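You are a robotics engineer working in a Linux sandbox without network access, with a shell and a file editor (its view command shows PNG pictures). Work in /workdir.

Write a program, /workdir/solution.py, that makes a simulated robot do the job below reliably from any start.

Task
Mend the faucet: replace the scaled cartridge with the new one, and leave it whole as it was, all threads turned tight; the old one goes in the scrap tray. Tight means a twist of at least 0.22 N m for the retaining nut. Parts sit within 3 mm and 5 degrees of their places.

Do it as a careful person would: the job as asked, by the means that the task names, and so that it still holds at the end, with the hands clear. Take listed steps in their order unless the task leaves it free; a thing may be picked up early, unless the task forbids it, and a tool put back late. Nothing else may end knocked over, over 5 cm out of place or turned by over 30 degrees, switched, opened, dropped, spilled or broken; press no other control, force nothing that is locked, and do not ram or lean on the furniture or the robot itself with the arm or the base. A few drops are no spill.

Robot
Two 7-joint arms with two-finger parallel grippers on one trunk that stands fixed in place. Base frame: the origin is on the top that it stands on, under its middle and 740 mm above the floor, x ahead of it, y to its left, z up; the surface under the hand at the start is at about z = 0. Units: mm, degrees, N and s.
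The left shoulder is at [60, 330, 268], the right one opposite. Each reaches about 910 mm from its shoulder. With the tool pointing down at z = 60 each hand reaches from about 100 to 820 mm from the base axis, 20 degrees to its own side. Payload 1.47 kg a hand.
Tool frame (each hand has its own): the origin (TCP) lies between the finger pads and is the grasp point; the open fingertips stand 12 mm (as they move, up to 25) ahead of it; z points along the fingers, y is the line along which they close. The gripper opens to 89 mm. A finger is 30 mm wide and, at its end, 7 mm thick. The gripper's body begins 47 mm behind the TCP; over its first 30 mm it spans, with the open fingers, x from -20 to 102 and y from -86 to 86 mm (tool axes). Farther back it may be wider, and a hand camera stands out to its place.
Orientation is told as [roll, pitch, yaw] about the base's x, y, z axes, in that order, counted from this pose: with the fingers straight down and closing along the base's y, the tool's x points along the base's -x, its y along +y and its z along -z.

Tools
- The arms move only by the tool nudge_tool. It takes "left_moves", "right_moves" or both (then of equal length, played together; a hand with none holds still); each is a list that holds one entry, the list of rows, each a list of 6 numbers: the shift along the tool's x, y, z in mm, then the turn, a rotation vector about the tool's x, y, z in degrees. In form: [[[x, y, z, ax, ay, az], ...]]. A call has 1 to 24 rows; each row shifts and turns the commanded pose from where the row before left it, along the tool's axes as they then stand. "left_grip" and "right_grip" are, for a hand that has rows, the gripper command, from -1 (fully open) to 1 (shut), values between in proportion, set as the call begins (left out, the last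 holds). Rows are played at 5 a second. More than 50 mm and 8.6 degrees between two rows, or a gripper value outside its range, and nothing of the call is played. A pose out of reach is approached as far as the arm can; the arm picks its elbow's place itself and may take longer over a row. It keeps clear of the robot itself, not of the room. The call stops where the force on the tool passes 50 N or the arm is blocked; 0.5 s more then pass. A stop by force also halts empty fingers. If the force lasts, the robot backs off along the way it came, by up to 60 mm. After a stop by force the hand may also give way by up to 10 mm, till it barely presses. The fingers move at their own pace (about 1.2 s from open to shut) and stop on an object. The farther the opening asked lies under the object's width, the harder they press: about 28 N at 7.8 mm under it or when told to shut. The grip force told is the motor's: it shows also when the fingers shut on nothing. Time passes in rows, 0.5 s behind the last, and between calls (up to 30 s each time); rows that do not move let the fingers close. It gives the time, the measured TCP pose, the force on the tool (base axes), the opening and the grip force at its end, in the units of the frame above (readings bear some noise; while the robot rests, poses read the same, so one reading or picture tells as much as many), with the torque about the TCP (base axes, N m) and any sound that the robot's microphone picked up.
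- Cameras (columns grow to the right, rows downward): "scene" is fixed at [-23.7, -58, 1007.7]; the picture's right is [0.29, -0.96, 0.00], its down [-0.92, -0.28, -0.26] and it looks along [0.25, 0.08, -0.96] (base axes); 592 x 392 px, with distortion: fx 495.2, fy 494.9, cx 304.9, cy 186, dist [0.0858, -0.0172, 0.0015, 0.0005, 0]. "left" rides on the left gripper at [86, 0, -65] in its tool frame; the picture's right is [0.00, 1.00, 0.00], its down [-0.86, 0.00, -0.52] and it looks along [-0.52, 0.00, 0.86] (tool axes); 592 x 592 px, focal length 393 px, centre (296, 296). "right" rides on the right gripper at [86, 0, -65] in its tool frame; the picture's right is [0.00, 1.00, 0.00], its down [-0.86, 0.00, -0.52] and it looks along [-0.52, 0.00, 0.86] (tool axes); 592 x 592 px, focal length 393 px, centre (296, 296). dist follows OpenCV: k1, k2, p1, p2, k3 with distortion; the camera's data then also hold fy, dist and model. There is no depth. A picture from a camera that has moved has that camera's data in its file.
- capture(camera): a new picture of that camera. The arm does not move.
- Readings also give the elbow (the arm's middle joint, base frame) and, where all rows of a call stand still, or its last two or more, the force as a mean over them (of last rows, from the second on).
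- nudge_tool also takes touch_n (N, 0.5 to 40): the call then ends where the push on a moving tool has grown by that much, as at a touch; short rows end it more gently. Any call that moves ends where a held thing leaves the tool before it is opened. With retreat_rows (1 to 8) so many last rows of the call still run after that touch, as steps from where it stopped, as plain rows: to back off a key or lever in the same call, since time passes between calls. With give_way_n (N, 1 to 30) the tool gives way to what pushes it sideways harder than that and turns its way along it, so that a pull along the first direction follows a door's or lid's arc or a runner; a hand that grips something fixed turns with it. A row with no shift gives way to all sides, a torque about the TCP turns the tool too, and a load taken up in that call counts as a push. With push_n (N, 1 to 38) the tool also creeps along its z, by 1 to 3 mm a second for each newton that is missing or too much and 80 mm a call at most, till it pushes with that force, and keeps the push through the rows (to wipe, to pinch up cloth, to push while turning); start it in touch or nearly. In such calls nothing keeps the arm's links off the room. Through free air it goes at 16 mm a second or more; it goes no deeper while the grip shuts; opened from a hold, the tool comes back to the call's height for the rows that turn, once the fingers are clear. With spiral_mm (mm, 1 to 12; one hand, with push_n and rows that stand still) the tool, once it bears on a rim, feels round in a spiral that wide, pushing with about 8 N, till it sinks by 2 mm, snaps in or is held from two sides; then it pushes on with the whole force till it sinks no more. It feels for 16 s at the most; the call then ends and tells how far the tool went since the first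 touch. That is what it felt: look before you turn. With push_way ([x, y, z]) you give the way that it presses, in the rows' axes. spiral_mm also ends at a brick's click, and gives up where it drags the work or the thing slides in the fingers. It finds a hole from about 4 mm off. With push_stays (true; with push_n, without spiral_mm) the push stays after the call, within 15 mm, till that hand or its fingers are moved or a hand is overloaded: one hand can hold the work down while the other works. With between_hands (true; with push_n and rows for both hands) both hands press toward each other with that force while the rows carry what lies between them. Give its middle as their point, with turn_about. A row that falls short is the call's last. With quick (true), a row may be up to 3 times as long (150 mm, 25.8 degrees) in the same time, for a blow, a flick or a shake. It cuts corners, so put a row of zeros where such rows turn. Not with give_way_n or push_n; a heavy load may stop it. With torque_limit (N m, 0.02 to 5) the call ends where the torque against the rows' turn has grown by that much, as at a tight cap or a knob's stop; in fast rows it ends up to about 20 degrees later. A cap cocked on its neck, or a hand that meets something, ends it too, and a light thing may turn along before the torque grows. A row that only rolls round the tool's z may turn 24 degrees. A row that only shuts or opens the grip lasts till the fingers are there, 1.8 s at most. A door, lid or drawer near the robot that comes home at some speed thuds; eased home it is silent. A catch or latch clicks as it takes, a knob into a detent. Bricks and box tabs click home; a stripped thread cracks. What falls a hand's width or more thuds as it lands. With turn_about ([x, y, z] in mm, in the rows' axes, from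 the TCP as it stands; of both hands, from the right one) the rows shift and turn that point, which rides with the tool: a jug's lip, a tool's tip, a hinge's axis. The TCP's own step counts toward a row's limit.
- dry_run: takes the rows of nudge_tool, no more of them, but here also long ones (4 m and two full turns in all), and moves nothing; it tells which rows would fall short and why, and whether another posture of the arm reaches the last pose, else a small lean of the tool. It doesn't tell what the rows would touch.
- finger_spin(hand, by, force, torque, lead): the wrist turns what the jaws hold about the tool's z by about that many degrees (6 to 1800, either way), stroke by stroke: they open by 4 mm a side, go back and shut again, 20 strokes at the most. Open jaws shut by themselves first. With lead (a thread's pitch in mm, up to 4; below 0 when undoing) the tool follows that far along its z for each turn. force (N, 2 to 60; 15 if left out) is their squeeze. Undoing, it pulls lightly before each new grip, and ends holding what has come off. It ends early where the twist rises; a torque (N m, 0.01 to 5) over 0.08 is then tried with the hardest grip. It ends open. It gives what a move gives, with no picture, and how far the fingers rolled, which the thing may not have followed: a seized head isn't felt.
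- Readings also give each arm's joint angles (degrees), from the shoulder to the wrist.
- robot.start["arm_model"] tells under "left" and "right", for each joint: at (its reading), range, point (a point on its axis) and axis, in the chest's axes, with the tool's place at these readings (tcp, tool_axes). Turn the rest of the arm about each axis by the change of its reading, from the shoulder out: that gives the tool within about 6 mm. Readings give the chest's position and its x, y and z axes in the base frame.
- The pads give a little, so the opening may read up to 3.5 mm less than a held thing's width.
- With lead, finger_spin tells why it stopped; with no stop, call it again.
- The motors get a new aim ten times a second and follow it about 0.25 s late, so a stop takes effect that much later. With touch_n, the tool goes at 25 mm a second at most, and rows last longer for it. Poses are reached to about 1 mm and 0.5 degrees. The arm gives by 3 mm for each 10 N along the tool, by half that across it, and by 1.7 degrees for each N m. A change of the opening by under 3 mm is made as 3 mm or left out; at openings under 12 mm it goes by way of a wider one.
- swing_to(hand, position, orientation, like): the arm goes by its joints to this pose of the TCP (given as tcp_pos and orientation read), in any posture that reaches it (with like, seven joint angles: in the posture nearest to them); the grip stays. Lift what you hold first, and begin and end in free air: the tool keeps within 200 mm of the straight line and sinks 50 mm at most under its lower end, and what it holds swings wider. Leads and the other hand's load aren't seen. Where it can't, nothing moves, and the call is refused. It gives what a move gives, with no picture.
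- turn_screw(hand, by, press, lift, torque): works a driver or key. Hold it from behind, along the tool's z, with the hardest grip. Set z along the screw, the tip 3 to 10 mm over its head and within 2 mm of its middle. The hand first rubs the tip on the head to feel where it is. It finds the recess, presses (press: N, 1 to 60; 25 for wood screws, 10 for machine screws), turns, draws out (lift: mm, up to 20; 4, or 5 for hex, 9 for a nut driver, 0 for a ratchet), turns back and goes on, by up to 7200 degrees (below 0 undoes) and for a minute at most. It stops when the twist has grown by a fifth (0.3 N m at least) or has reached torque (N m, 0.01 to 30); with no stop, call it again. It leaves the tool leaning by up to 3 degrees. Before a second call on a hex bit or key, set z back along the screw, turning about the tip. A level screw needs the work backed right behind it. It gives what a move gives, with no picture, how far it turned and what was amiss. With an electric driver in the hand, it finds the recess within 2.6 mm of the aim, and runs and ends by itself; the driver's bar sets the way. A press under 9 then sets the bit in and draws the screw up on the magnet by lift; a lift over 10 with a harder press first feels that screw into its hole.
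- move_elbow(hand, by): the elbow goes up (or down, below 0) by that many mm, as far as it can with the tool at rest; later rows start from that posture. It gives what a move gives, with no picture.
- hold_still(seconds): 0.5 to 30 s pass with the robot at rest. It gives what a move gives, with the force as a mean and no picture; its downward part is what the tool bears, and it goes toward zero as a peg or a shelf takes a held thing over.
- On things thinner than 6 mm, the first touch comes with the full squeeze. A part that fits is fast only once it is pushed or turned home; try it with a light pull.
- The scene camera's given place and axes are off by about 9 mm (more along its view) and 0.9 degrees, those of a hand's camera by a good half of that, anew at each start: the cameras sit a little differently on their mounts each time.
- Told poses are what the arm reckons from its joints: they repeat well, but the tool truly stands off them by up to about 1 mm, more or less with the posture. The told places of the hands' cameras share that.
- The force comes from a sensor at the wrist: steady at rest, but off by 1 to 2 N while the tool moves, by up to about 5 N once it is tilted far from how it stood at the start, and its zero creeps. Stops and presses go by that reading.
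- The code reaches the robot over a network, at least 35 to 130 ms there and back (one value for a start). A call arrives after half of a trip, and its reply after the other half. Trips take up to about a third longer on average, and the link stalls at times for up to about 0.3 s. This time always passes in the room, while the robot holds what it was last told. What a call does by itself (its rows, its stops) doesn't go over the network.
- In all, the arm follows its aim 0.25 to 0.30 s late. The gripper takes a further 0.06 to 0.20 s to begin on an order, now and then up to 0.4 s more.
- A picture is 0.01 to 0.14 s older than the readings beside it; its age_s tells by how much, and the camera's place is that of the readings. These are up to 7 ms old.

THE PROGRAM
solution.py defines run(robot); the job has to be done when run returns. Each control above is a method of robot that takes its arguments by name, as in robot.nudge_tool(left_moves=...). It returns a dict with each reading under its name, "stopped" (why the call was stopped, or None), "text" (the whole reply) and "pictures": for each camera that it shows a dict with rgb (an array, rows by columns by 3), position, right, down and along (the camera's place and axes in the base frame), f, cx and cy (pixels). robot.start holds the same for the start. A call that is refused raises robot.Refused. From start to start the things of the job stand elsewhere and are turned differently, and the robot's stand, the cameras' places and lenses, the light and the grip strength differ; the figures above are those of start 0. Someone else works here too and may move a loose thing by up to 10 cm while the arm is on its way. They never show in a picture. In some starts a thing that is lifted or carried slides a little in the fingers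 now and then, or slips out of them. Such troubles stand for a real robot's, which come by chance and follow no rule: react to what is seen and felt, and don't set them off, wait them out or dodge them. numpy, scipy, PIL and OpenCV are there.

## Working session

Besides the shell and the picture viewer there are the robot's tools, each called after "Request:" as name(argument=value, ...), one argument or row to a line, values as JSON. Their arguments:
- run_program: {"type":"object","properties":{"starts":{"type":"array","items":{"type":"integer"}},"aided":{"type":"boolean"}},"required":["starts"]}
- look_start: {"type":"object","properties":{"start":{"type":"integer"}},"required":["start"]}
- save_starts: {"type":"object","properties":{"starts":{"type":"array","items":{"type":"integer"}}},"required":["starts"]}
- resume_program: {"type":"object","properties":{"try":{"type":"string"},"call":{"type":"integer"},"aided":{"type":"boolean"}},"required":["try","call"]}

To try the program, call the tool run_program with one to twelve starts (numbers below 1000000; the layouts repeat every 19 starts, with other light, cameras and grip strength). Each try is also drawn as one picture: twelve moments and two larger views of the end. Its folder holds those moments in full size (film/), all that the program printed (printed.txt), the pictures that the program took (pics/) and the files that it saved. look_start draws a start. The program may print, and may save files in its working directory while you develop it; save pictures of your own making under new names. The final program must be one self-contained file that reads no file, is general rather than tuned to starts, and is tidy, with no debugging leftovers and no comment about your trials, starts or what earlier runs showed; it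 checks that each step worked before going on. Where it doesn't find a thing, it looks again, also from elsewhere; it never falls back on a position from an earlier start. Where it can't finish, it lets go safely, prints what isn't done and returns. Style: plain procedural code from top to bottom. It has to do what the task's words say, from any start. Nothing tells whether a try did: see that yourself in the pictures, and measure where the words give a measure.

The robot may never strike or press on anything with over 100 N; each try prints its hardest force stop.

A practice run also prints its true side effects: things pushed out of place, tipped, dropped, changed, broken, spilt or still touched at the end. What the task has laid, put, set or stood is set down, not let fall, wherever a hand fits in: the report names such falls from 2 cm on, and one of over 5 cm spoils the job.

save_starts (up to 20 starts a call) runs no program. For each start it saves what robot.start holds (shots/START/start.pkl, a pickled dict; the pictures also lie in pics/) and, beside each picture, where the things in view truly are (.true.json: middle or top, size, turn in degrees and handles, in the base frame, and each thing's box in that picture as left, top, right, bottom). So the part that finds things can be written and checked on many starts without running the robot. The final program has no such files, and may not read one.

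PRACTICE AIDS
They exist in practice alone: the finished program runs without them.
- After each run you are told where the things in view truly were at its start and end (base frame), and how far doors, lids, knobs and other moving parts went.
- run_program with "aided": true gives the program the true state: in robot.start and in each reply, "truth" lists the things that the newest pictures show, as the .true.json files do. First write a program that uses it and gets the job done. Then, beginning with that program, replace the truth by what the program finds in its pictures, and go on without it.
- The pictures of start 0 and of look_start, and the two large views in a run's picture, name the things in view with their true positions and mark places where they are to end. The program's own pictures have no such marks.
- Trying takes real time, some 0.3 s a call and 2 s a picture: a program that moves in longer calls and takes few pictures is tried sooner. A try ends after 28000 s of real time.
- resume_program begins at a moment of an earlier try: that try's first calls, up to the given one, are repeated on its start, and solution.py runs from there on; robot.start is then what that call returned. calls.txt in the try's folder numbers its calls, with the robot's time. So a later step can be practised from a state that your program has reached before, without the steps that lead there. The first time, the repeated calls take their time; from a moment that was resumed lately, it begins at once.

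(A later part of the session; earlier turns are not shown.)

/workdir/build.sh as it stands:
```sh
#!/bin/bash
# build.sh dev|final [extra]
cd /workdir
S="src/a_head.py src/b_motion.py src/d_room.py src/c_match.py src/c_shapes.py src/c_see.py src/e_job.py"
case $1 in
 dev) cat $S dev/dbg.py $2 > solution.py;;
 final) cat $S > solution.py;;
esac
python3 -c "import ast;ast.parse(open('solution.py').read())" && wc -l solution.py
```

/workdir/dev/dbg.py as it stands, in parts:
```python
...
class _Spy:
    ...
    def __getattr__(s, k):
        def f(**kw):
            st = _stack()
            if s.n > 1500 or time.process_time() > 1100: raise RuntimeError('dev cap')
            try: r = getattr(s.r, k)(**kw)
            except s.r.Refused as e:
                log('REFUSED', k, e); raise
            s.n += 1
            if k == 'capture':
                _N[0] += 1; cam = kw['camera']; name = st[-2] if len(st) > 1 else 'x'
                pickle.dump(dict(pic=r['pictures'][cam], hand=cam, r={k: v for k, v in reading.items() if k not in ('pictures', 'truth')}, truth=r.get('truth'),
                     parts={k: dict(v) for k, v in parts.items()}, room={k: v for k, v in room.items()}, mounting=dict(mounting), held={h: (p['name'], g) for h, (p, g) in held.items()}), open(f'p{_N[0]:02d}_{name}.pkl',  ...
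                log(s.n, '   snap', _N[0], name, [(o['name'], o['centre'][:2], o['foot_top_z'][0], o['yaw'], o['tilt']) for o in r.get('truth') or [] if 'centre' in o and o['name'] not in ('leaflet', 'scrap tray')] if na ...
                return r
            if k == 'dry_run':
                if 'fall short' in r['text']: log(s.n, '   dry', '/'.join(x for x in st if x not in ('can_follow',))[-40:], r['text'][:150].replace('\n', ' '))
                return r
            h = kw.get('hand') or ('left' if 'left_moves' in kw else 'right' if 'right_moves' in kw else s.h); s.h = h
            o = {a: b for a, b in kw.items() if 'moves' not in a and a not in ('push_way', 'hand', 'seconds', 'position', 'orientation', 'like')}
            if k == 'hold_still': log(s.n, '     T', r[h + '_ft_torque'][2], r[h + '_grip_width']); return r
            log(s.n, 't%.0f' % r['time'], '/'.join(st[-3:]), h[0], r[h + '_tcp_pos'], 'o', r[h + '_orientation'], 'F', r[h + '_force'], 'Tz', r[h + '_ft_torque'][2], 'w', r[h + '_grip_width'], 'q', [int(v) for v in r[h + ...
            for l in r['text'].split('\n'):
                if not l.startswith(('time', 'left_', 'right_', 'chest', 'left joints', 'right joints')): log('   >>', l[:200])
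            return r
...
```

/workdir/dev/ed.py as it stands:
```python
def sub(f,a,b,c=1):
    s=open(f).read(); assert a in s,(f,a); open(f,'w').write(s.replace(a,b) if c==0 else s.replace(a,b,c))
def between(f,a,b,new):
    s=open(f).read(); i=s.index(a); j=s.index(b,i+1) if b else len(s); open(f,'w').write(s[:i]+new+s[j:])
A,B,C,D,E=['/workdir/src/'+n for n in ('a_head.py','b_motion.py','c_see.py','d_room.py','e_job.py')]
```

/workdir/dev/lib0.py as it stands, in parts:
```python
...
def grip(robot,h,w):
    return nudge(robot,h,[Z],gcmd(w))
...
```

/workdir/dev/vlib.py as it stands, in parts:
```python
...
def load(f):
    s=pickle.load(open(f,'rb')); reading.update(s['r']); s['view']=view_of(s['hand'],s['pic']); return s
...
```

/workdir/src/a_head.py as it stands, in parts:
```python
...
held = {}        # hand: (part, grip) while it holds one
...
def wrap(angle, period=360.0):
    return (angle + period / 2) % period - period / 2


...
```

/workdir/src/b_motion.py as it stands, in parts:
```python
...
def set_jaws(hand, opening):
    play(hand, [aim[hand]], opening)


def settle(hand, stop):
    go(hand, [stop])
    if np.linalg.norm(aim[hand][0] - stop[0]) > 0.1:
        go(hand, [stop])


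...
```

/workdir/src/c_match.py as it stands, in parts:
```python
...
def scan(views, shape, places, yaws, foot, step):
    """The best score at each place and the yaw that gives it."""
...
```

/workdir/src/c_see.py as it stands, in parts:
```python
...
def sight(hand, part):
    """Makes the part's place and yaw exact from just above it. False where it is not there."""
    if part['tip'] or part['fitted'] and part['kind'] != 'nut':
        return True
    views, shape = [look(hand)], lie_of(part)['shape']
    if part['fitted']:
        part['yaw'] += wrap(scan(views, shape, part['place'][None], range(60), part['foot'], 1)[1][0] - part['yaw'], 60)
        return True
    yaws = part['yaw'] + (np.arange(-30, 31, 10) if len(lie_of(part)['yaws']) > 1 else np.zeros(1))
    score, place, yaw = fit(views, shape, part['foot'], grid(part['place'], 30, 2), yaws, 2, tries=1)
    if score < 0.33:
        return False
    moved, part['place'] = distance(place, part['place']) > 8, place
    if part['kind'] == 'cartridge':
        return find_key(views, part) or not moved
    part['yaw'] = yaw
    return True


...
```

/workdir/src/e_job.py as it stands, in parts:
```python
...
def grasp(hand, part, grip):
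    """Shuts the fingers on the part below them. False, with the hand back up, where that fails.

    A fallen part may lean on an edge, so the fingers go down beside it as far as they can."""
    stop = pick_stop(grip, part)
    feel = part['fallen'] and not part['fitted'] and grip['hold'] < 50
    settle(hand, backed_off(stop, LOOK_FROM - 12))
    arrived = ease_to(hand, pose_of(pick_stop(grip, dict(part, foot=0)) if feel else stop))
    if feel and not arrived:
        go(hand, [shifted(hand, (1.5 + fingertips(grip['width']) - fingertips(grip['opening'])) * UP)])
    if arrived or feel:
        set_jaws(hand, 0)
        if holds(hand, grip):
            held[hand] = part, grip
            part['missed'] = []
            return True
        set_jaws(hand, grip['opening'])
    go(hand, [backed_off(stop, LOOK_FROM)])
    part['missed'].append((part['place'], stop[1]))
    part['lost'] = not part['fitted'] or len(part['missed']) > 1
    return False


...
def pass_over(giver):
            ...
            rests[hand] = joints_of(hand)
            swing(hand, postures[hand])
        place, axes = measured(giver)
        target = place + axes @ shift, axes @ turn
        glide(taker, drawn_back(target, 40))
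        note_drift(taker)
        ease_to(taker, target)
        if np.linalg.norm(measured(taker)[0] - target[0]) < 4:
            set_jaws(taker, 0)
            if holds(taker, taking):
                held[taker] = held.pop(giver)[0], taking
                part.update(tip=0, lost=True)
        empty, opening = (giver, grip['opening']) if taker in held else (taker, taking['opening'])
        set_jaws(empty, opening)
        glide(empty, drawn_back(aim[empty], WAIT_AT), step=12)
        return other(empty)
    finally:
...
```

```bash
cd /workdir; cat > /tmp/e5.py <<'EOF'
exec(open('/workdir/dev/ed.py').read())
sub(B,'''def settle(hand, stop):''','''def squeeze(hand, grip):
    """The hardest grip, with the jaws set no narrower than it takes: so they catch nothing else if the part slips."""
    set_jaws(hand, max(grip['width'] - 10, 0))


def settle(hand, stop):''')
sub(E,'''        set_jaws(hand, 0)
        if holds''','''        squeeze(hand, grip)
        if holds''')
sub(E,'set_jaws(taker, 0)','squeeze(taker, taking)')
sub(E,'''    set_jaws(hand, 0)
    held[hand] = part, grip''','''    squeeze(hand, grip)
    held[hand] = part, grip''')
sub(C,'''        part['yaw'] += wrap(scan(views, shape, part['place'][None], range(60), part['foot'], 1)[1][0] - part['yaw'], 60)
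        return True
''','''        [score], [yaw] = scan(views, shape, part['place'][None], range(60), part['foot'], 1)
        if score > 0.24:
            part['yaw'] += wrap(yaw - part['yaw'], 60)
        return True
''')
sub('/workdir/dev/dbg.py',"'w', r[h + '_grip_width'], 'q'","'ff', r[h + '_finger_force'], 'w', r[h + '_grip_width'], 'q'")
EOF
python3 /tmp/e5.py; ./build.sh dev; grep -n "set_jaws(.*0)" src/*.py; python3 - <<'EOF'
import pickle
for r in ('044_start184/p12_sight','044_start181/p13_look','044_start181/p13_into_tray'):
    try:
        s=pickle.load(open(f'/workdir/runs/{r}.pkl','rb')); print(r,{k:v for k,v in s['r'].items() if 'finger' in k or 'width' in k})
    except Exception as e: print(e)
EOF
ls runs/044_start181 runs/044_start184 | grep pkl | tr '\n' ' '
```

```text
1668 solution.py
src/b_motion.py:230:    set_jaws(hand, max(grip['width'] - 10, 0))
044_start184/p12_sight {'left_grip_width': 88.8, 'left_finger_force': 0.0, 'right_grip_width': 52.8, 'right_finger_force': 0.0}
[Errno 2] No such file or directory: '/workdir/runs/044_start181/p13_look.pkl'
044_start181/p13_into_tray {'left_grip_width': 88.8, 'left_finger_force': 0.1, 'right_grip_width': 8.8, 'right_finger_force': 27.9}
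p01_overview.pkl p02_overview.pkl p03_overview.pkl p04_overview.pkl p05_overview.pkl p06_overview.pkl p07_centre_on_faucet.pkl p08_centre_on_faucet.pkl p09_centre_on_faucet.pkl p10_centre_on_faucet.pkl p11_sight.pkl p12_sight.pkl p13_into_tray.pkl p14_views_round.pkl p15_views_round.pkl p16_views_round.pkl p17_sight.pkl p18_sight.pkl p19_sight.pkl p20_sight.pkl p21_lever_error.pkl p01_overview.pkl p02_overview.pkl p03_overview.pkl p04_overview.pkl p05_overview.pkl p06_overview.pkl p07_centre_on_faucet.pkl p08_centre_on_faucet.pkl p09_centre_on_faucet.pkl p10_centre_on_faucet.pkl p11_sight.pkl p12_sight.pkl p13_sight.pkl p14_sight.pkl p15_sight.pkl p16_sight.pkl p17_sight.pkl p18_sight.pkl p19_sight.pkl p20_sight.pkl 
```

Request:
run_program(
  starts=[184,181],
  aided=true,
)

```text
start 184: the program ran to its end; ended at 658 s after 426 calls; force stops 0; side effects: none; picture: runs/045_start184/film.png
truly, at the start (base frame, mm): cartridge middle [186.0, 151.0, 37.0], turned -98.0 degrees; dome cover middle [253.0, -50.0, 97.0], turned -70.0 degrees; faucet lever middle [264.0, -82.0, 119.0], turned -70.0 degrees; faucet scrap top [290.0, -281.0, 4.0], turned -76.0 degrees; leaflet middle [544.0, -121.0, 133.0], turned -75.0 degrees; scrap tray middle [290.0, -281.0, 13.0], turned -76.0 degrees
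truly, at the end (base frame, mm): cartridge middle [252.0, -49.0, 83.0], turned -70.0 degrees; dome cover middle [253.0, -50.0, 97.0], turned -77.0 degrees; faucet lever middle [265.0, -81.0, 119.0], turned -69.0 degrees; scaled cartridge middle [293.0, -281.0, 41.0], turned -160.0 degrees; faucet scrap top [290.0, -281.0, 4.0], turned -76.0 degrees
The nut is turned with 0.41 N m.
The faucet is mended.

start 181: the program ran to its end; ended at 614 s after 421 calls; force stops 0; side effects: none; picture: runs/045_start181/film.png
truly, at the start (base frame, mm): cartridge middle [235.0, -342.0, 37.0], turned -104.0 degrees; dome cover middle [285.0, -210.0, 97.0], turned -25.0 degrees; faucet lever middle [315.0, -224.0, 119.0], turned -25.0 degrees; faucet scrap top [425.0, -464.0, 4.0], turned -58.0 degrees; scrap tray middle [425.0, -464.0, 13.0], turned -58.0 degrees; leaflet middle [454.0, -28.0, 133.0], turned -37.0 degrees
truly, at the end (base frame, mm): dome cover middle [285.0, -210.0, 97.0], turned -25.0 degrees; faucet lever middle [316.0, -224.0, 119.0], turned -24.0 degrees; scaled cartridge middle [424.0, -463.0, 41.0], turned -20.0 degrees; faucet scrap top [425.0, -464.0, 4.0], turned -58.0 degrees
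The nut is turned with 0.40 N m.
The faucet is mended.
```

```bash
cd /workdir; python3 dev/summ.py 045; grep -E "dome|snap" runs/045_start184/log.txt | grep -oE "^[0-9]+ +snap [0-9]+ \w+|\('dome cover'[^)]*\)|## grasp.*" | tr '\n' ' ' | cut -c1-2500; echo; grep -E "squeeze" runs/045_start18[14]/log.txt | grep -oE "ff \S+ w \S+" | tr '\n' ';'; n=$(grep -n "grasp True \[('dome" runs/045_start184/log.txt | tail -1 | cut -d: -f1); sed -n "$((n-6)),$((n+22))p" runs/045_start184/log.txt | cut -c1-200
```

```text
181 10 R:lever *po st27 *po R:dome st26 R:nut st38 R:old st87 R:new in128 R:nut in120 pr128 R:dome in115 *sn pr132 R:lever in135 *sn pr156
184 13 R:lever *po st26 *po R:dome st26 R:nut st37 R:old st94 R:new in127 R:nut in121 pr127 R:dome in115 *sn pr132 R:lever in135 *sn pr156
7    snap 1 overview 10    snap 2 overview 13    snap 3 overview 20    snap 4 overview 23    snap 5 overview 26    snap 6 overview 29    snap 7 centre_on_faucet 32    snap 8 centre_on_faucet 35    snap 9 centre_on_faucet 38    snap 10 centre_on_faucet ## grasp True [('dome', [254.3, -50.8], 290, 88.0, 0)]   cpu 0.0 95    snap 11 sight ('dome cover', [134.0, 70.0], 0.0, -126.0, 0) 99    snap 12 sight ('dome cover', [134.0, 70.0], 0.0, -126.0, 0) 178    snap 13 into_tray ('dome cover', [134.0, 70.0], 0.0, -126.0, 0) 188    snap 14 views_round ('dome cover', [134.0, 70.0], 0.0, -126.0, 0) 195    snap 15 views_round ('dome cover', [134.0, 70.0], 0.0, -126.0, 0) 207    snap 16 sight ('dome cover', [134.0, 70.0], 0.0, -126.0, 0) 224    snap 17 sight ('dome cover', [134.0, 70.0], 0.0, -126.0, 0) 381    snap 18 sight ('dome cover', [134.0, 70.0], 0.0, -126.0, 0) ## grasp True [('dome', [134.8, 68.6], -120, 0.0, 0)]   cpu 0.0 403    snap 19 sight ('dome cover', [253.0, -50.0], 88.0, -77.0, 0) 421    snap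 20 lever_error ('dome cover', [253.0, -50.0], 88.0, -77.0, 0) 

ff 24.2 w 41.6;ff 25.1 w 45.2;ff 26.8 w 32.0;ff 25.0 w 32.0;ff 25.2 w 32.0;ff 25.2 w 32.0;ff 24.6 w 32.0;ff 24.9 w 32.0;ff 25.2 w 32.0;ff 27.7 w 8.8;ff 27.8 w 8.8;ff 27.3 w 32.0;ff 24.5 w 32.0;ff 24.9 w 32.0;ff 25.1 w 32.0;ff 25.6 w 32.0;ff 25.5 w 32.0;ff 25.0 w 32.0;ff 27.6 w 46.8;ff 24.0 w 41.6;ff 24.0 w 41.5;ff 27.4 w 46.8;ff 26.1 w 32.0;ff 25.1 w 32.0;ff 25.4 w 32.0;ff 24.7 w 32.0;ff 25.1 w 32.0;ff 25.4 w 32.0;ff 25.3 w 32.0;ff 28.1 w 8.8;ff 27.5 w 8.8;ff 26.9 w 32.0;ff 25.5 w 32.0;ff 25.0 w 32.0;ff 24.5 w 32.0;ff 25.2 w 32.0;ff 25.3 w 32.0;ff 25.3 w 32.0;ff 28.0 w 46.0;ff 23.8 w 41.5;380 t587 take/hover_over/travel r [133.1, 68.9, 75.5] o [0.0, 0.2, -100.1] F [0.1, -0.1, 0.2] Tz 0.0 ff 0.0 w 66.0 q [30, 4, 49, 141, -6, 35, 4] eg 573 {'grip': -0.49}
381    snap 18 sight [('cartridge', [252.0, -49.0], 46.0, -70.0, 0), ('dome cover', [134.0, 70.0], 0.0, -126.0, 0), ('faucet lever', [329.0, 101.0], 0.0, -60.0, 0)]
   ## sight True [('dome', [134.8, 68.6], -120, 0.0, 0)]   cpu 0.1
382 t588 take/grasp/settle r [134.6, 68.9, 64.3] o [0.0, 0.2, -100.0] F [-0.3, 0.0, 0.2] Tz 0.01 ff 0.0 w 66.0 q [30, 7, 48, 141, -9, 33, 6] eg 562 
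383 t590 grasp/ease_to/glide r [134.6, 68.5, 25.7] o [0.0, 0.2, -100.1] F [-0.3, -0.1, -0.2] Tz 0.0 ff 0.1 w 66.0 q [35, 15, 41, 142, -21, 28, 15] eg 531 {'touch_n': 8}
384 t592 grasp/squeeze/set_jaws r [134.6, 68.4, 25.7] o [0.0, 0.2, -100.1] F [0.0, -0.2, 0.1] Tz 0.01 ff 28.0 w 46.0 q [35, 15, 41, 142, -21, 28, 15] eg 531 {'grip': 0.21}
   ## grasp True [('dome', [134.8, 68.6], -120, 0.0, 0)]   cpu 0.0
385 t593 take/lift r [135.4, 68.6, 45.1] o [0.0, 0.2, -100.1] F [-0.3, 0.2, -0.4] Tz 0.0 ff 28.5 w 46.0 q [32, 11, 45, 142, -15, 30, 11] eg 546 
387 t597 into_faucet/travel r [254.5, -50.3, 161.0] o [-0.1, -0.1, -50.2] F [-0.1, 0.0, -0.2] Tz 0.01 ff 27.7 w 46.0 q [27, -22, 26, 148, 12, 52, -84] eg 673 
388 t598 into_faucet/settle r [254.5, -50.1, 161.2] o [0.0, -0.1, -50.2] F [0.1, 0.0, -0.1] Tz 0.01 ff 27.7 w 46.0 q [27, -22, 26, 148, 12, 52, -84] eg 673 
389 t600 into_faucet/bear_down r [254.9, -50.8, 140.6] o [0.0, -0.1, -50.2] F [-0.3, -0.3, -0.1] Tz 0.01 ff 27.6 w 46.0 q [27, -19, 27, 150, 12, 48, -84] eg 663 {'push_n': 6}
390 t603 into_faucet/bear_down r [254.8, -50.2, 121.9] o [0.0, -0.1, -50.2] F [0.0, 0.1, 0.0] Tz 0.01 ff 27.7 w 46.0 q [27, -17, 28, 151, 11, 44, -83] eg 651 {'push_n': 6}
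391 t605 into_faucet/bear_down r [255.1, -50.6, 115.2] o [0.1, -0.1, -50.2] F [0.4, -2.6, 5.2] Tz 0.01 ff 27.9 w 46.0 q [27, -16, 28, 152, 11, 42, -83] eg 647 {'push_n': 6}
392 t607 into_faucet/release/set_jaws r [254.9, -50.7, 115.2] o [0.0, -0.1, -50.2] F [-0.2, 0.0, 0.1] Tz 0.01 ff 0.0 w 66.0 q [27, -16, 28, 152, 11, 42, -83] eg 647 {'grip': -0.49}
393 t608 into_faucet/release r [254.4, -50.4, 163.8] o [0.1, -0.1, -50.1] F [-0.3, 0.1, 0.1] Tz 0.01 ff 0.0 w 66.0 q [28, -22, 26, 148, 12, 52, -84] eg 673 
394 t610 is_home/press_top/set_jaws r [254.6, -50.6, 163.3] o [0.0, -0.1, -50.2] F [-0.1, -0.1, 0.2] Tz 0.0 ff 0.0 w 23.2 q [28, -22, 26, 148, 12, 52, -84] eg 673 {'grip': 0.48}
395 t611 is_home/press_top/settle r [254.3, -50.7, 140.5] o [-0.1, -0.1, -50.2] F [-0.1, 0.2, 0.1] Tz 0.0 ff 0.1 w 23.2 q [28, -19, 27, 150, 11, 48, -83] eg 662 
396 t613 is_home/press_top/bear_down r [254.9, -50.3, 132.8] o [-0.1, -0.1, -50.2] F [-2.1, -2.2, 5.8] Tz 0.01 ff 0.6 w 23.5 q [28, -18, 27, 150, 11, 46, -83] eg 657 {'push_n': 5}
397 t616 is_home/press_top/bear_down r [257.4, -47.9, 131.6] o [0.4, -0.2, -50.1] F [-2.9, -7.7, 32.7] Tz 0.04 ff 4.6 w 23.5 q [28, -18, 27, 150, 11, 45, -83] eg 654 {'push_n': 30}
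   >> heard: snap
398 t617 into_faucet/is_home/press_top r [253.7, -51.0, 140.8] o [0.2, 0.0, -50.1] F [0.0, -0.2, -0.1] Tz 0.0 ff 0.0 w 22.8 q [28, -20, 26, 150, 12, 48, -84] eg 663 
   >> stopped in row 2 (right hand): the held thing left the tool; the commanded pose is now the measured one
399 t618 into_faucet/is_home/press_top r [253.8, -50.8, 161.3] o [0.2, 0.0, -50.1] F [-0.1, 0.2, -0.3] Tz 0.0 ff 0.1 w 22.8 q [29, -22, 25, 148, 12, 52, -84] eg 673 
402 t621 take/hover_over/travel r [314.0, 129.5, 76.2] o [-0.1, -0.2, -59.9] F [0.1, 0.0, -0.1] Tz 0.0 ff 0.1 w 62.8 q [34, 25, 28, 114, -16, 45, -47] eg 484 {'grip': -0.41}
403    snap 19 sight [('cartridge', [252.0, -49.0], 46.0, -70.0, 0), ('dome cover', [253.0, -50.0], 88.0, -77.0, 0), ('faucet lever', [329.0, 101.0], 0.0, -60.0, 0)]
   ## sight True [('lever', [314.1, 128.2], -60, 0.0, 0)]   cpu 0.2
404 t623 take/grasp/settle r [313.6, 128.4, 65.0] o [0.0, 0.0, -60.0] F [-0.4, -0.2, 0.3] Tz 0.01 ff 0.0 w 62.8 q [34, 25, 28, 115, -17, 43, -46] eg 480 
405 t625 grasp/ease_to/glide r [314.0, 128.5, 26.7] o [0.0, 0.1, -60.0] F [-0.2, -0.4, 0.0] Tz 0.0 ff 0.1 w 62.8 q [36, 30, 25, 115, -20, 38, -44] eg 467 {'touch_n': 8}
406 t626 grasp/squeeze/set_jaws r [314.1, 128.5, 26.7] o [0.0, 0.1, -60.0] F [0.0, -0.1, 0.4] Tz 0.01 ff 23.8 w 41.5 q [36, 30, 25, 115, -20, 38, -44] eg 467 {'grip': 0.29}
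```

```bash
cd /workdir; ls; cat build.sh; wc -l src/*; cat src/a_head.py src/b_motion.py
```

```text
build.sh
dev
pics
runs
shots
solution.py
src
start0
#!/bin/bash
# build.sh dev|final [extra]
cd /workdir
S="src/a_head.py src/b_motion.py src/d_room.py src/c_match.py src/c_shapes.py src/c_see.py src/e_job.py"
case $1 in
 dev) cat $S dev/dbg.py $2 > solution.py;;
 final) cat $S > solution.py;;
esac
python3 -c "import ast;ast.parse(open('solution.py').read())" && wc -l solution.py
  106 src/a_head.py
  258 src/b_motion.py
  175 src/c_match.py
  272 src/c_see.py
   51 src/c_shapes.py
  234 src/d_room.py
  518 src/e_job.py
 1614 total
"""Replaces the cartridge of a single-lever faucet. Units: mm, degrees, N and N m, in the base frame."""
import itertools
import re
from contextlib import suppress

import cv2
import numpy as np
from scipy.optimize import least_squares
from scipy.spatial import ConvexHull, distance_matrix
from scipy.spatial.transform import Rotation

HANDS = ('left', 'right')
SIDE = {'left': 1, 'right': -1}
FULLY_OPEN = 88.8
SHOULDER_HEIGHT, UPPER_ARM, FOREARM, HAND_LENGTH = 268.0, 298.0, 405.0, 247.0
TRUNK_FRONT = 60.0
UP = np.array([0.0, 0.0, 1.0])
ORIGIN = np.zeros(2)
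PLATE_TOP, BODY_TOP, TRAY_FLOOR, TRAY_RIM = 19.0, 88.0, 4.0, 25.0
THREAD_PITCH, THREAD_TURNS = 1.45, 3.0
NUT_TWIST = 0.36
LOOK_FROM = 50.0
ASKEW = 25.0  # how much lower a part may hang that was taken as it had fallen
MID_VIEW = np.array([-68.0, 0.0, 190.0])  # a point in the middle of a hand camera's picture, in tool axes
OVERVIEWS = [(-90, 0, 90), (-45, 45)]  # the wrist's rolls in the first look round and in the second
SURE_MATCH = {'lever': 0.4, 'dome': 0.36, 'nut': 0.36, 'new cartridge': 0.4, 'old cartridge': 0.28}
MAP_CORNER, MAP_CELL, MAP_SIZE = np.array([-150.0, -650.0]), 5.0, (170, 260)

# seat: height of the part's foot in the whole faucet. hold: height of the TCP over that foot in the grip.
# period: the angle from one heading of the hand to the next at which the jaws meet the part squarely.
PARTS = {
    'lever': dict(seat=107, height=24, hold=27, width=41.6, period=180),
    'dome': dict(seat=88, height=18, hold=26, width=45.2, period=20),
    'nut': dict(seat=80, height=22, hold=36, width=32.0, period=60),
    'cartridge': dict(seat=46, height=74, hold=82.5, width=8.9, period=90),
}
NECK = dict(hold=63, width=22.0, period=15, offset=ORIGIN)  # the other grip on an upright cartridge
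HUB = [dict(hold=27, width=41.6, period=180, offset=ORIGIN),  # the other grip on a lever that lies upside down
       dict(hold=38, width=24.0, period=180, offset=ORIGIN)]  # and on one that lies on its side

# The ways in which a part may lie tipped over. angles: its roll, pitch and yaw from upright.
# pinch: the point of the part over which the hand then takes it. hold: as above, over the table.
TIPPED = {
    'lever': [dict(angles=(180, 0, 0), pinch=(52, 0, 17.5), hold=26.5, width=14.0, period=180),
              dict(angles=(90, 9, 0), pinch=(58, 0, 17.5), hold=28, width=9.0, period=180),
              dict(angles=(-90, 9, 0), pinch=(58, 0, 17.5), hold=28, width=9.0, period=180)],
    'dome': [dict(angles=(180, 0, 0), pinch=(0, 0, 0), hold=29, width=45.2, period=20),
             dict(angles=(90, 0, 90), pinch=(0, 0, -4), hold=38, width=45.2, period=180)],
    'nut': [dict(angles=(180, 0, 30), pinch=(0, 0, 0), hold=37.5, width=33.5, period=60),
            dict(angles=(90, 0, 90), pinch=(0, 0, -6), hold=30, width=33.5, period=180)],
    'cartridge': [dict(angles=(0, 90, 0), pinch=(0, 0, 17), hold=30, width=35.0, period=180)],
}

# The joint angles near which a hand gives a part and the other one waits to take it, how firmly each is kept to,
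# and where they meet. The taker keeps its elbow upright, since it may stand by the wall.
FACING = np.array([[20, -10, -20, 115, 100, 95, 0], [55, -30, 0, 95, 0, 72, 0]])
FIRMNESS = np.array([[0.2, 0.2, 0.2, 0.2, 0.2, 0.3, 0.03], [1.5, 0.3, 5, 0.3, 5, 1.5, 0.03]])
MEETING = np.array([310.0, 0.0, 560.0])
WAIT_AT = 100.0

robot = None
reading = {}     # the newest readings
aim = {}         # hand: its commanded pose, as (place, axes)
arms = {}        # hand: the model of its arm
shoulder = {}    # hand: x and y of its shoulder
rest_side = {}   # hand: the direction from its shoulder in which it waits
mounting = {}    # hand: the shift and the turn of its camera from where it is told to sit
held = {}        # hand: (part, grip) while it holds one
heard = set()    # the sounds since it was last cleared
room = {}        # the wall, the faucet, the tray and the leaflet as (place, yaw), and the map of bare table
first_views = {}  # the overviews' feature maps from before the work
parts = {}       # name: kind, place, yaw, the height of the foot, and tip, its index in LIES


class Trouble(Exception):
    """The job can't go on."""


class Stuck(Trouble):
    """An arm does not get along its way."""


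class Dropped(Trouble):
    """The part has left the fingers."""


def wrap(angle, period=360.0):
    return (angle + period / 2) % period - period / 2


def unit(angle):
    return np.stack([np.cos(np.radians(angle)), np.sin(np.radians(angle))], -1)


def bearing(vector):
    vector = np.asarray(vector)
    return np.degrees(np.arctan2(vector[..., 1], vector[..., 0]))


def distance(a, b):
    return np.linalg.norm(np.asarray(a)[..., :2] - np.asarray(b)[..., :2], axis=-1)


def turned(points, angle):
    cos, sin = unit(angle)
    return np.asarray(points, float) @ np.array([[cos, sin], [-sin, cos]])


# ---------------------------------------------------------------- moving a hand
# A stop is (place, heading, tilt): the heading is the side on which the hand's camera stands,
# and the tilt leans the fingers from straight down toward that side.

def tool_axes(heading, tilt):
    return Rotation.from_euler('ZXY', [heading, 180, tilt], degrees=True).as_matrix()


def pose_of(stop):
    return stop[0], tool_axes(*stop[1:])


def stop_of(pose):
    place, axes = pose
    heading = bearing(axes[:, 1]) + 90
    return place, heading, np.degrees(np.arctan2(axes[:2, 2] @ unit(heading), -axes[2, 2]))


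def measured(hand):
    turn = Rotation.from_euler('xyz', reading[hand + '_orientation'], degrees=True).as_matrix()
    return np.array(reading[hand + '_tcp_pos'], float), turn @ np.diag([-1.0, 1.0, -1.0])


def joints_of(hand):
    return np.array(reading[hand + '_joint angles'], float)


def arm_at(hand, joints):
    """The places of the arm's joints and of the TCP, and the tool's axes, at these joint angles."""
    model = arms[hand]
    points, axes = np.array(model['point'] + [model['tcp']]) + SHOULDER_HEIGHT * UP, np.transpose(model['tool_axes'])
    turns = Rotation.from_rotvec((joints - model['at'])[:, None] * model['axis'], degrees=True).as_matrix()
    for joint in range(6, -1, -1):
        points[joint:] = (points[joint:] - points[joint]) @ turns[joint].T + points[joint]
        axes = turns[joint] @ axes
    return points, axes


def outward(hand, place):
    return bearing(np.asarray(place)[..., :2] - shoulder[hand])


def wrist_roll(hand, place, heading):
    return wrap(heading - outward(hand, place))


def arm_span(hand, pose):
    """The line from the shoulder to the wrist."""
    return pose[0] - HAND_LENGTH * pose[1][:, 2] - np.r_[shoulder[hand], SHOULDER_HEIGHT]


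def elbow_room(hand, stop):
    """How far the wrist stands from the shoulder; the elbow is folded up at 175."""
    return np.linalg.norm(arm_span(hand, pose_of(stop)), axis=-1)


def raised_elbow(hand, pose):
    """About where the elbow stands when it is as high as it can be."""
    span = arm_span(hand, pose)
    length = np.linalg.norm(span)
    along = np.clip((UPPER_ARM ** 2 - FOREARM ** 2 + length ** 2) / (2 * length), -UPPER_ARM, UPPER_ARM)
    across = np.sqrt(UPPER_ARM ** 2 - along ** 2)
    return shoulder[hand] + (along * np.hypot(*span[:2]) - across * span[2]) / length * unit(bearing(span))


def wall_gap(place):
    foot, back = room['wall']
    return (foot - np.asarray(place)[..., :2]) @ unit(back)


def path(hand, stops, step=45.0, turn=8.0):
    """Poses from the commanded one through the stops, round the shoulder, never rolling the wrist through its back."""
    stops = [stop_of(aim[hand])] + list(stops)
    poses = [] if np.allclose(pose_of(stops[0])[1], aim[hand][1], atol=0.01) else [pose_of(stops[0])]
    shares = np.linspace(0, 1, 41)
    for (place0, heading0, tilt0), (place1, heading1, tilt1) in zip(stops, stops[1:]):
        places = np.linspace(place0, place1, len(shares))
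        radii = distance(places, shoulder[hand])
        places[:, :2] += (min(radii[0], radii[-1], 250) - radii).clip(0)[:, None] * unit(outward(hand, places))
        tilts = np.linspace(tilt0, tilt1, len(shares))
        headings = np.unwrap(outward(hand, places), period=360) + np.linspace(
            wrist_roll(hand, place0, heading0), wrist_roll(hand, place1, heading1), len(shares))
        rows = np.maximum(np.linalg.norm(np.diff(places, axis=0), axis=1) / step,
                          np.hypot(np.diff(headings), np.diff(tilts)) / turn)
        rows = np.r_[0, np.cumsum(rows + 1e-6)]
        for row in np.linspace(0, rows[-1], int(rows[-1]) + 2)[1:]:
            *place, heading, tilt = (np.interp(row, rows, each) for each in (*places.T, headings, tilts))
            poses.append((np.array(place), tool_axes(heading, tilt)))
    return poses


def moves(hand, poses):
    rows = []
    for (place0, axes0), (place1, axes1) in zip([aim[hand]] + poses, poses):
        turn = Rotation.from_matrix(axes0.T @ axes1).as_rotvec(degrees=True)
        rows.append(np.r_[axes0.T @ (place1 - place0), turn].round(4).tolist())
    return {hand + '_moves': [rows]}


def can_follow(hand, stops):
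    poses = path(hand, stops)
    poses = poses[::-1][::1 + len(poses) // 24][::-1]
    return (all(wall_gap(raised_elbow(hand, pose)) > 185 for pose in poses)
            and 'fall short' not in robot.dry_run(**moves(hand, poses))['text'])


def holds(hand, grip):
    return -2.0 < reading[hand + '_grip_width'] - grip['width'] < 0.17 * grip['width'] + 2


def note_fall(hand):
    """A part that slips near the faucet's axis is first sought on the faucet."""
    part, _ = held.pop(hand)
    place = measured(hand)[0][:2]
    part.update(place=place, foot=0, fitted=False, lost=True, fallen=True)
    if distance(place, room['faucet'][0]) < 60 and not part['tip']:
        yaw = part['yaw'] if part['kind'] == 'nut' else seated_yaw(part['kind'])
        foot = PARTS[part['kind']]['seat'] + (THREAD_TURNS * THREAD_PITCH if part['kind'] == 'nut' else 0)
        part.update(place=room['faucet'][0], yaw=yaw, foot=foot, fitted=True, lost=False)
    return Dropped(f'the {part["name"]} slipped from the fingers')


def elbow_gap(hand):
    return wall_gap(reading[hand + '_elbow'])


def play(hand, poses, opening=None, **options):
    """Moves through the poses. False where the robot stopped early or fell short.

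    An arm that stands by the wall goes in short stages, and its elbow is raised when it strays toward the wall;
    with the wrist over the shoulder the elbow could only swing round."""
    if opening is not None:
        options[hand + '_grip'] = float(1 - 2 * opening / FULLY_OPEN)
    while poses:
        if elbow_gap(hand) < 235 and distance(arm_at(hand, joints_of(hand))[0][4], shoulder[hand]) > 120:
            reading.update(robot.move_elbow(hand=hand, by=200))
        before, gap = aim[hand], elbow_gap(hand)
        size = 1 if gap < 235 else 3 if wall_gap(shoulder[hand]) < 450 else 24
        batch, poses = poses[:size], poses[size:]
        reading.update(robot.nudge_tool(**moves(hand, batch), **options))
        heard.update(re.findall(r'heard: (\w+)', reading['text']))
        arrived = not reading['stopped'] and 'out of reach' not in reading['text']
        aim[hand] = batch[-1] if arrived else measured(hand)
        if hand in held and not holds(hand, held[hand][1]):
            raise note_fall(hand)
        if size == 1 and elbow_gap(hand) < min(gap - 2, 170):
            reading.update(robot.nudge_tool(**moves(hand, [before])))
            aim[hand] = before
            raise Stuck(f'the {hand} elbow comes too near the wall')
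        if not arrived:
            return False
    return True


def note_drift(hand):
    """Makes the commanded pose known anew where a free hand stands off it."""
    (place, axes), (true_place, true_axes) = aim[hand], measured(hand)
    miss = np.linalg.norm(true_place - place)
    if np.linalg.norm(reading[hand + '_force']) < 2.5:
        if miss > 1.2:
            place = true_place + 0.5 * (place - true_place) / miss
        if Rotation.from_matrix(axes.T @ true_axes).magnitude() > np.radians(1.2):
            axes = true_axes
        aim[hand] = place, axes


def go(hand, stops, step=45.0, **options):
    """Moves through the stops in free air."""
    for _ in range(2):
        if play(hand, path(hand, stops, step), **options):
            note_drift(hand)
            return
        if reading['stopped'] and 'left the tool' not in reading['text']:
            break
        stops = stops[int(np.argmin([np.linalg.norm(stop[0] - aim[hand][0]) for stop in stops])):]
    raise Stuck(f'the {hand} arm is held up on its way')


def glide(hand, pose, step=25.0, **options):
    """Moves to any pose in a straight line. False where something is in the way."""
    for _ in range(2):
        place, axes = aim[hand]
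        turn = Rotation.from_matrix(axes.T @ pose[1]).as_rotvec()
        rows = 1 + int(max(np.linalg.norm(pose[0] - place) / step, np.degrees(np.linalg.norm(turn)) / 8))
        if play(hand, [(place + share * (pose[0] - place), axes @ Rotation.from_rotvec(share * turn).as_matrix())
                       for share in np.linspace(0, 1, rows + 1)[1:]], **options):
            return True
        if 'blocked' in reading['text']:
            break
    return False


def swing(hand, goal, stage=28.0):
    """Takes the arm to these joint angles, in stages so short that each joint goes straight there."""
    start = joints_of(hand)
    for joints in np.linspace(start, goal, 2 + int(np.abs(goal - start).max() / stage))[1:]:
        points, axes = arm_at(hand, joints)
        orientation = Rotation.from_matrix(axes * (-1, 1, -1)).as_euler('xyz', degrees=True)
        try:
            reading.update(robot.swing_to(hand=hand, position=points[-1].tolist(), orientation=orientation.tolist(),
                                          like=joints.tolist()))
        except robot.Refused:
            if stage > 5:
                return swing(hand, goal, stage / 2)
            raise Stuck(f'the {hand} arm finds no way round') from None
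        aim[hand] = measured(hand)
        if hand in held and not holds(hand, held[hand][1]):
            raise note_fall(hand)
        if reading['stopped']:
            raise Stuck(f'the {hand} arm is held up in its swing')


def drawn_back(pose, by):
    return pose[0] - by * pose[1][:, 2], pose[1]


def shifted(hand, shift):
    place, heading, tilt = stop_of(aim[hand])
    return place + shift, heading, tilt


def set_jaws(hand, opening):
    play(hand, [aim[hand]], opening)


def squeeze(hand, grip):
    """The hardest grip, with the jaws set no narrower than it takes: so they catch nothing else if the part slips."""
    set_jaws(hand, max(grip['width'] - 10, 0))


def settle(hand, stop):
    go(hand, [stop])
    if np.linalg.norm(aim[hand][0] - stop[0]) > 0.1:
        go(hand, [stop])


def upward_force(hand):
    play(hand, [aim[hand]] * 3)
    return reading[hand + '_mean force'][2]


def ease_to(hand, pose):
    return glide(hand, pose, step=5, touch_n=8)


def bear_down(hand, force, **options):
    """Sinks till the tool pushes with that force; gives the height of the TCP."""
    for _ in range(25):
        before = aim[hand]
        play(hand, [before] * 8, push_n=force, push_way=(before[1].T @ -UP).round(4).tolist(), **options)
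        height, push = measured(hand)[0][2], reading[hand + '_force'][2]
        place, axes = measured(hand) if options else before
        aim[hand] = np.r_[place[:2], height - 0.4 * max(push, 0)], axes
        if options or push > 0.75 * force or 'out of reach' in reading['text']:
            break
    return height
```

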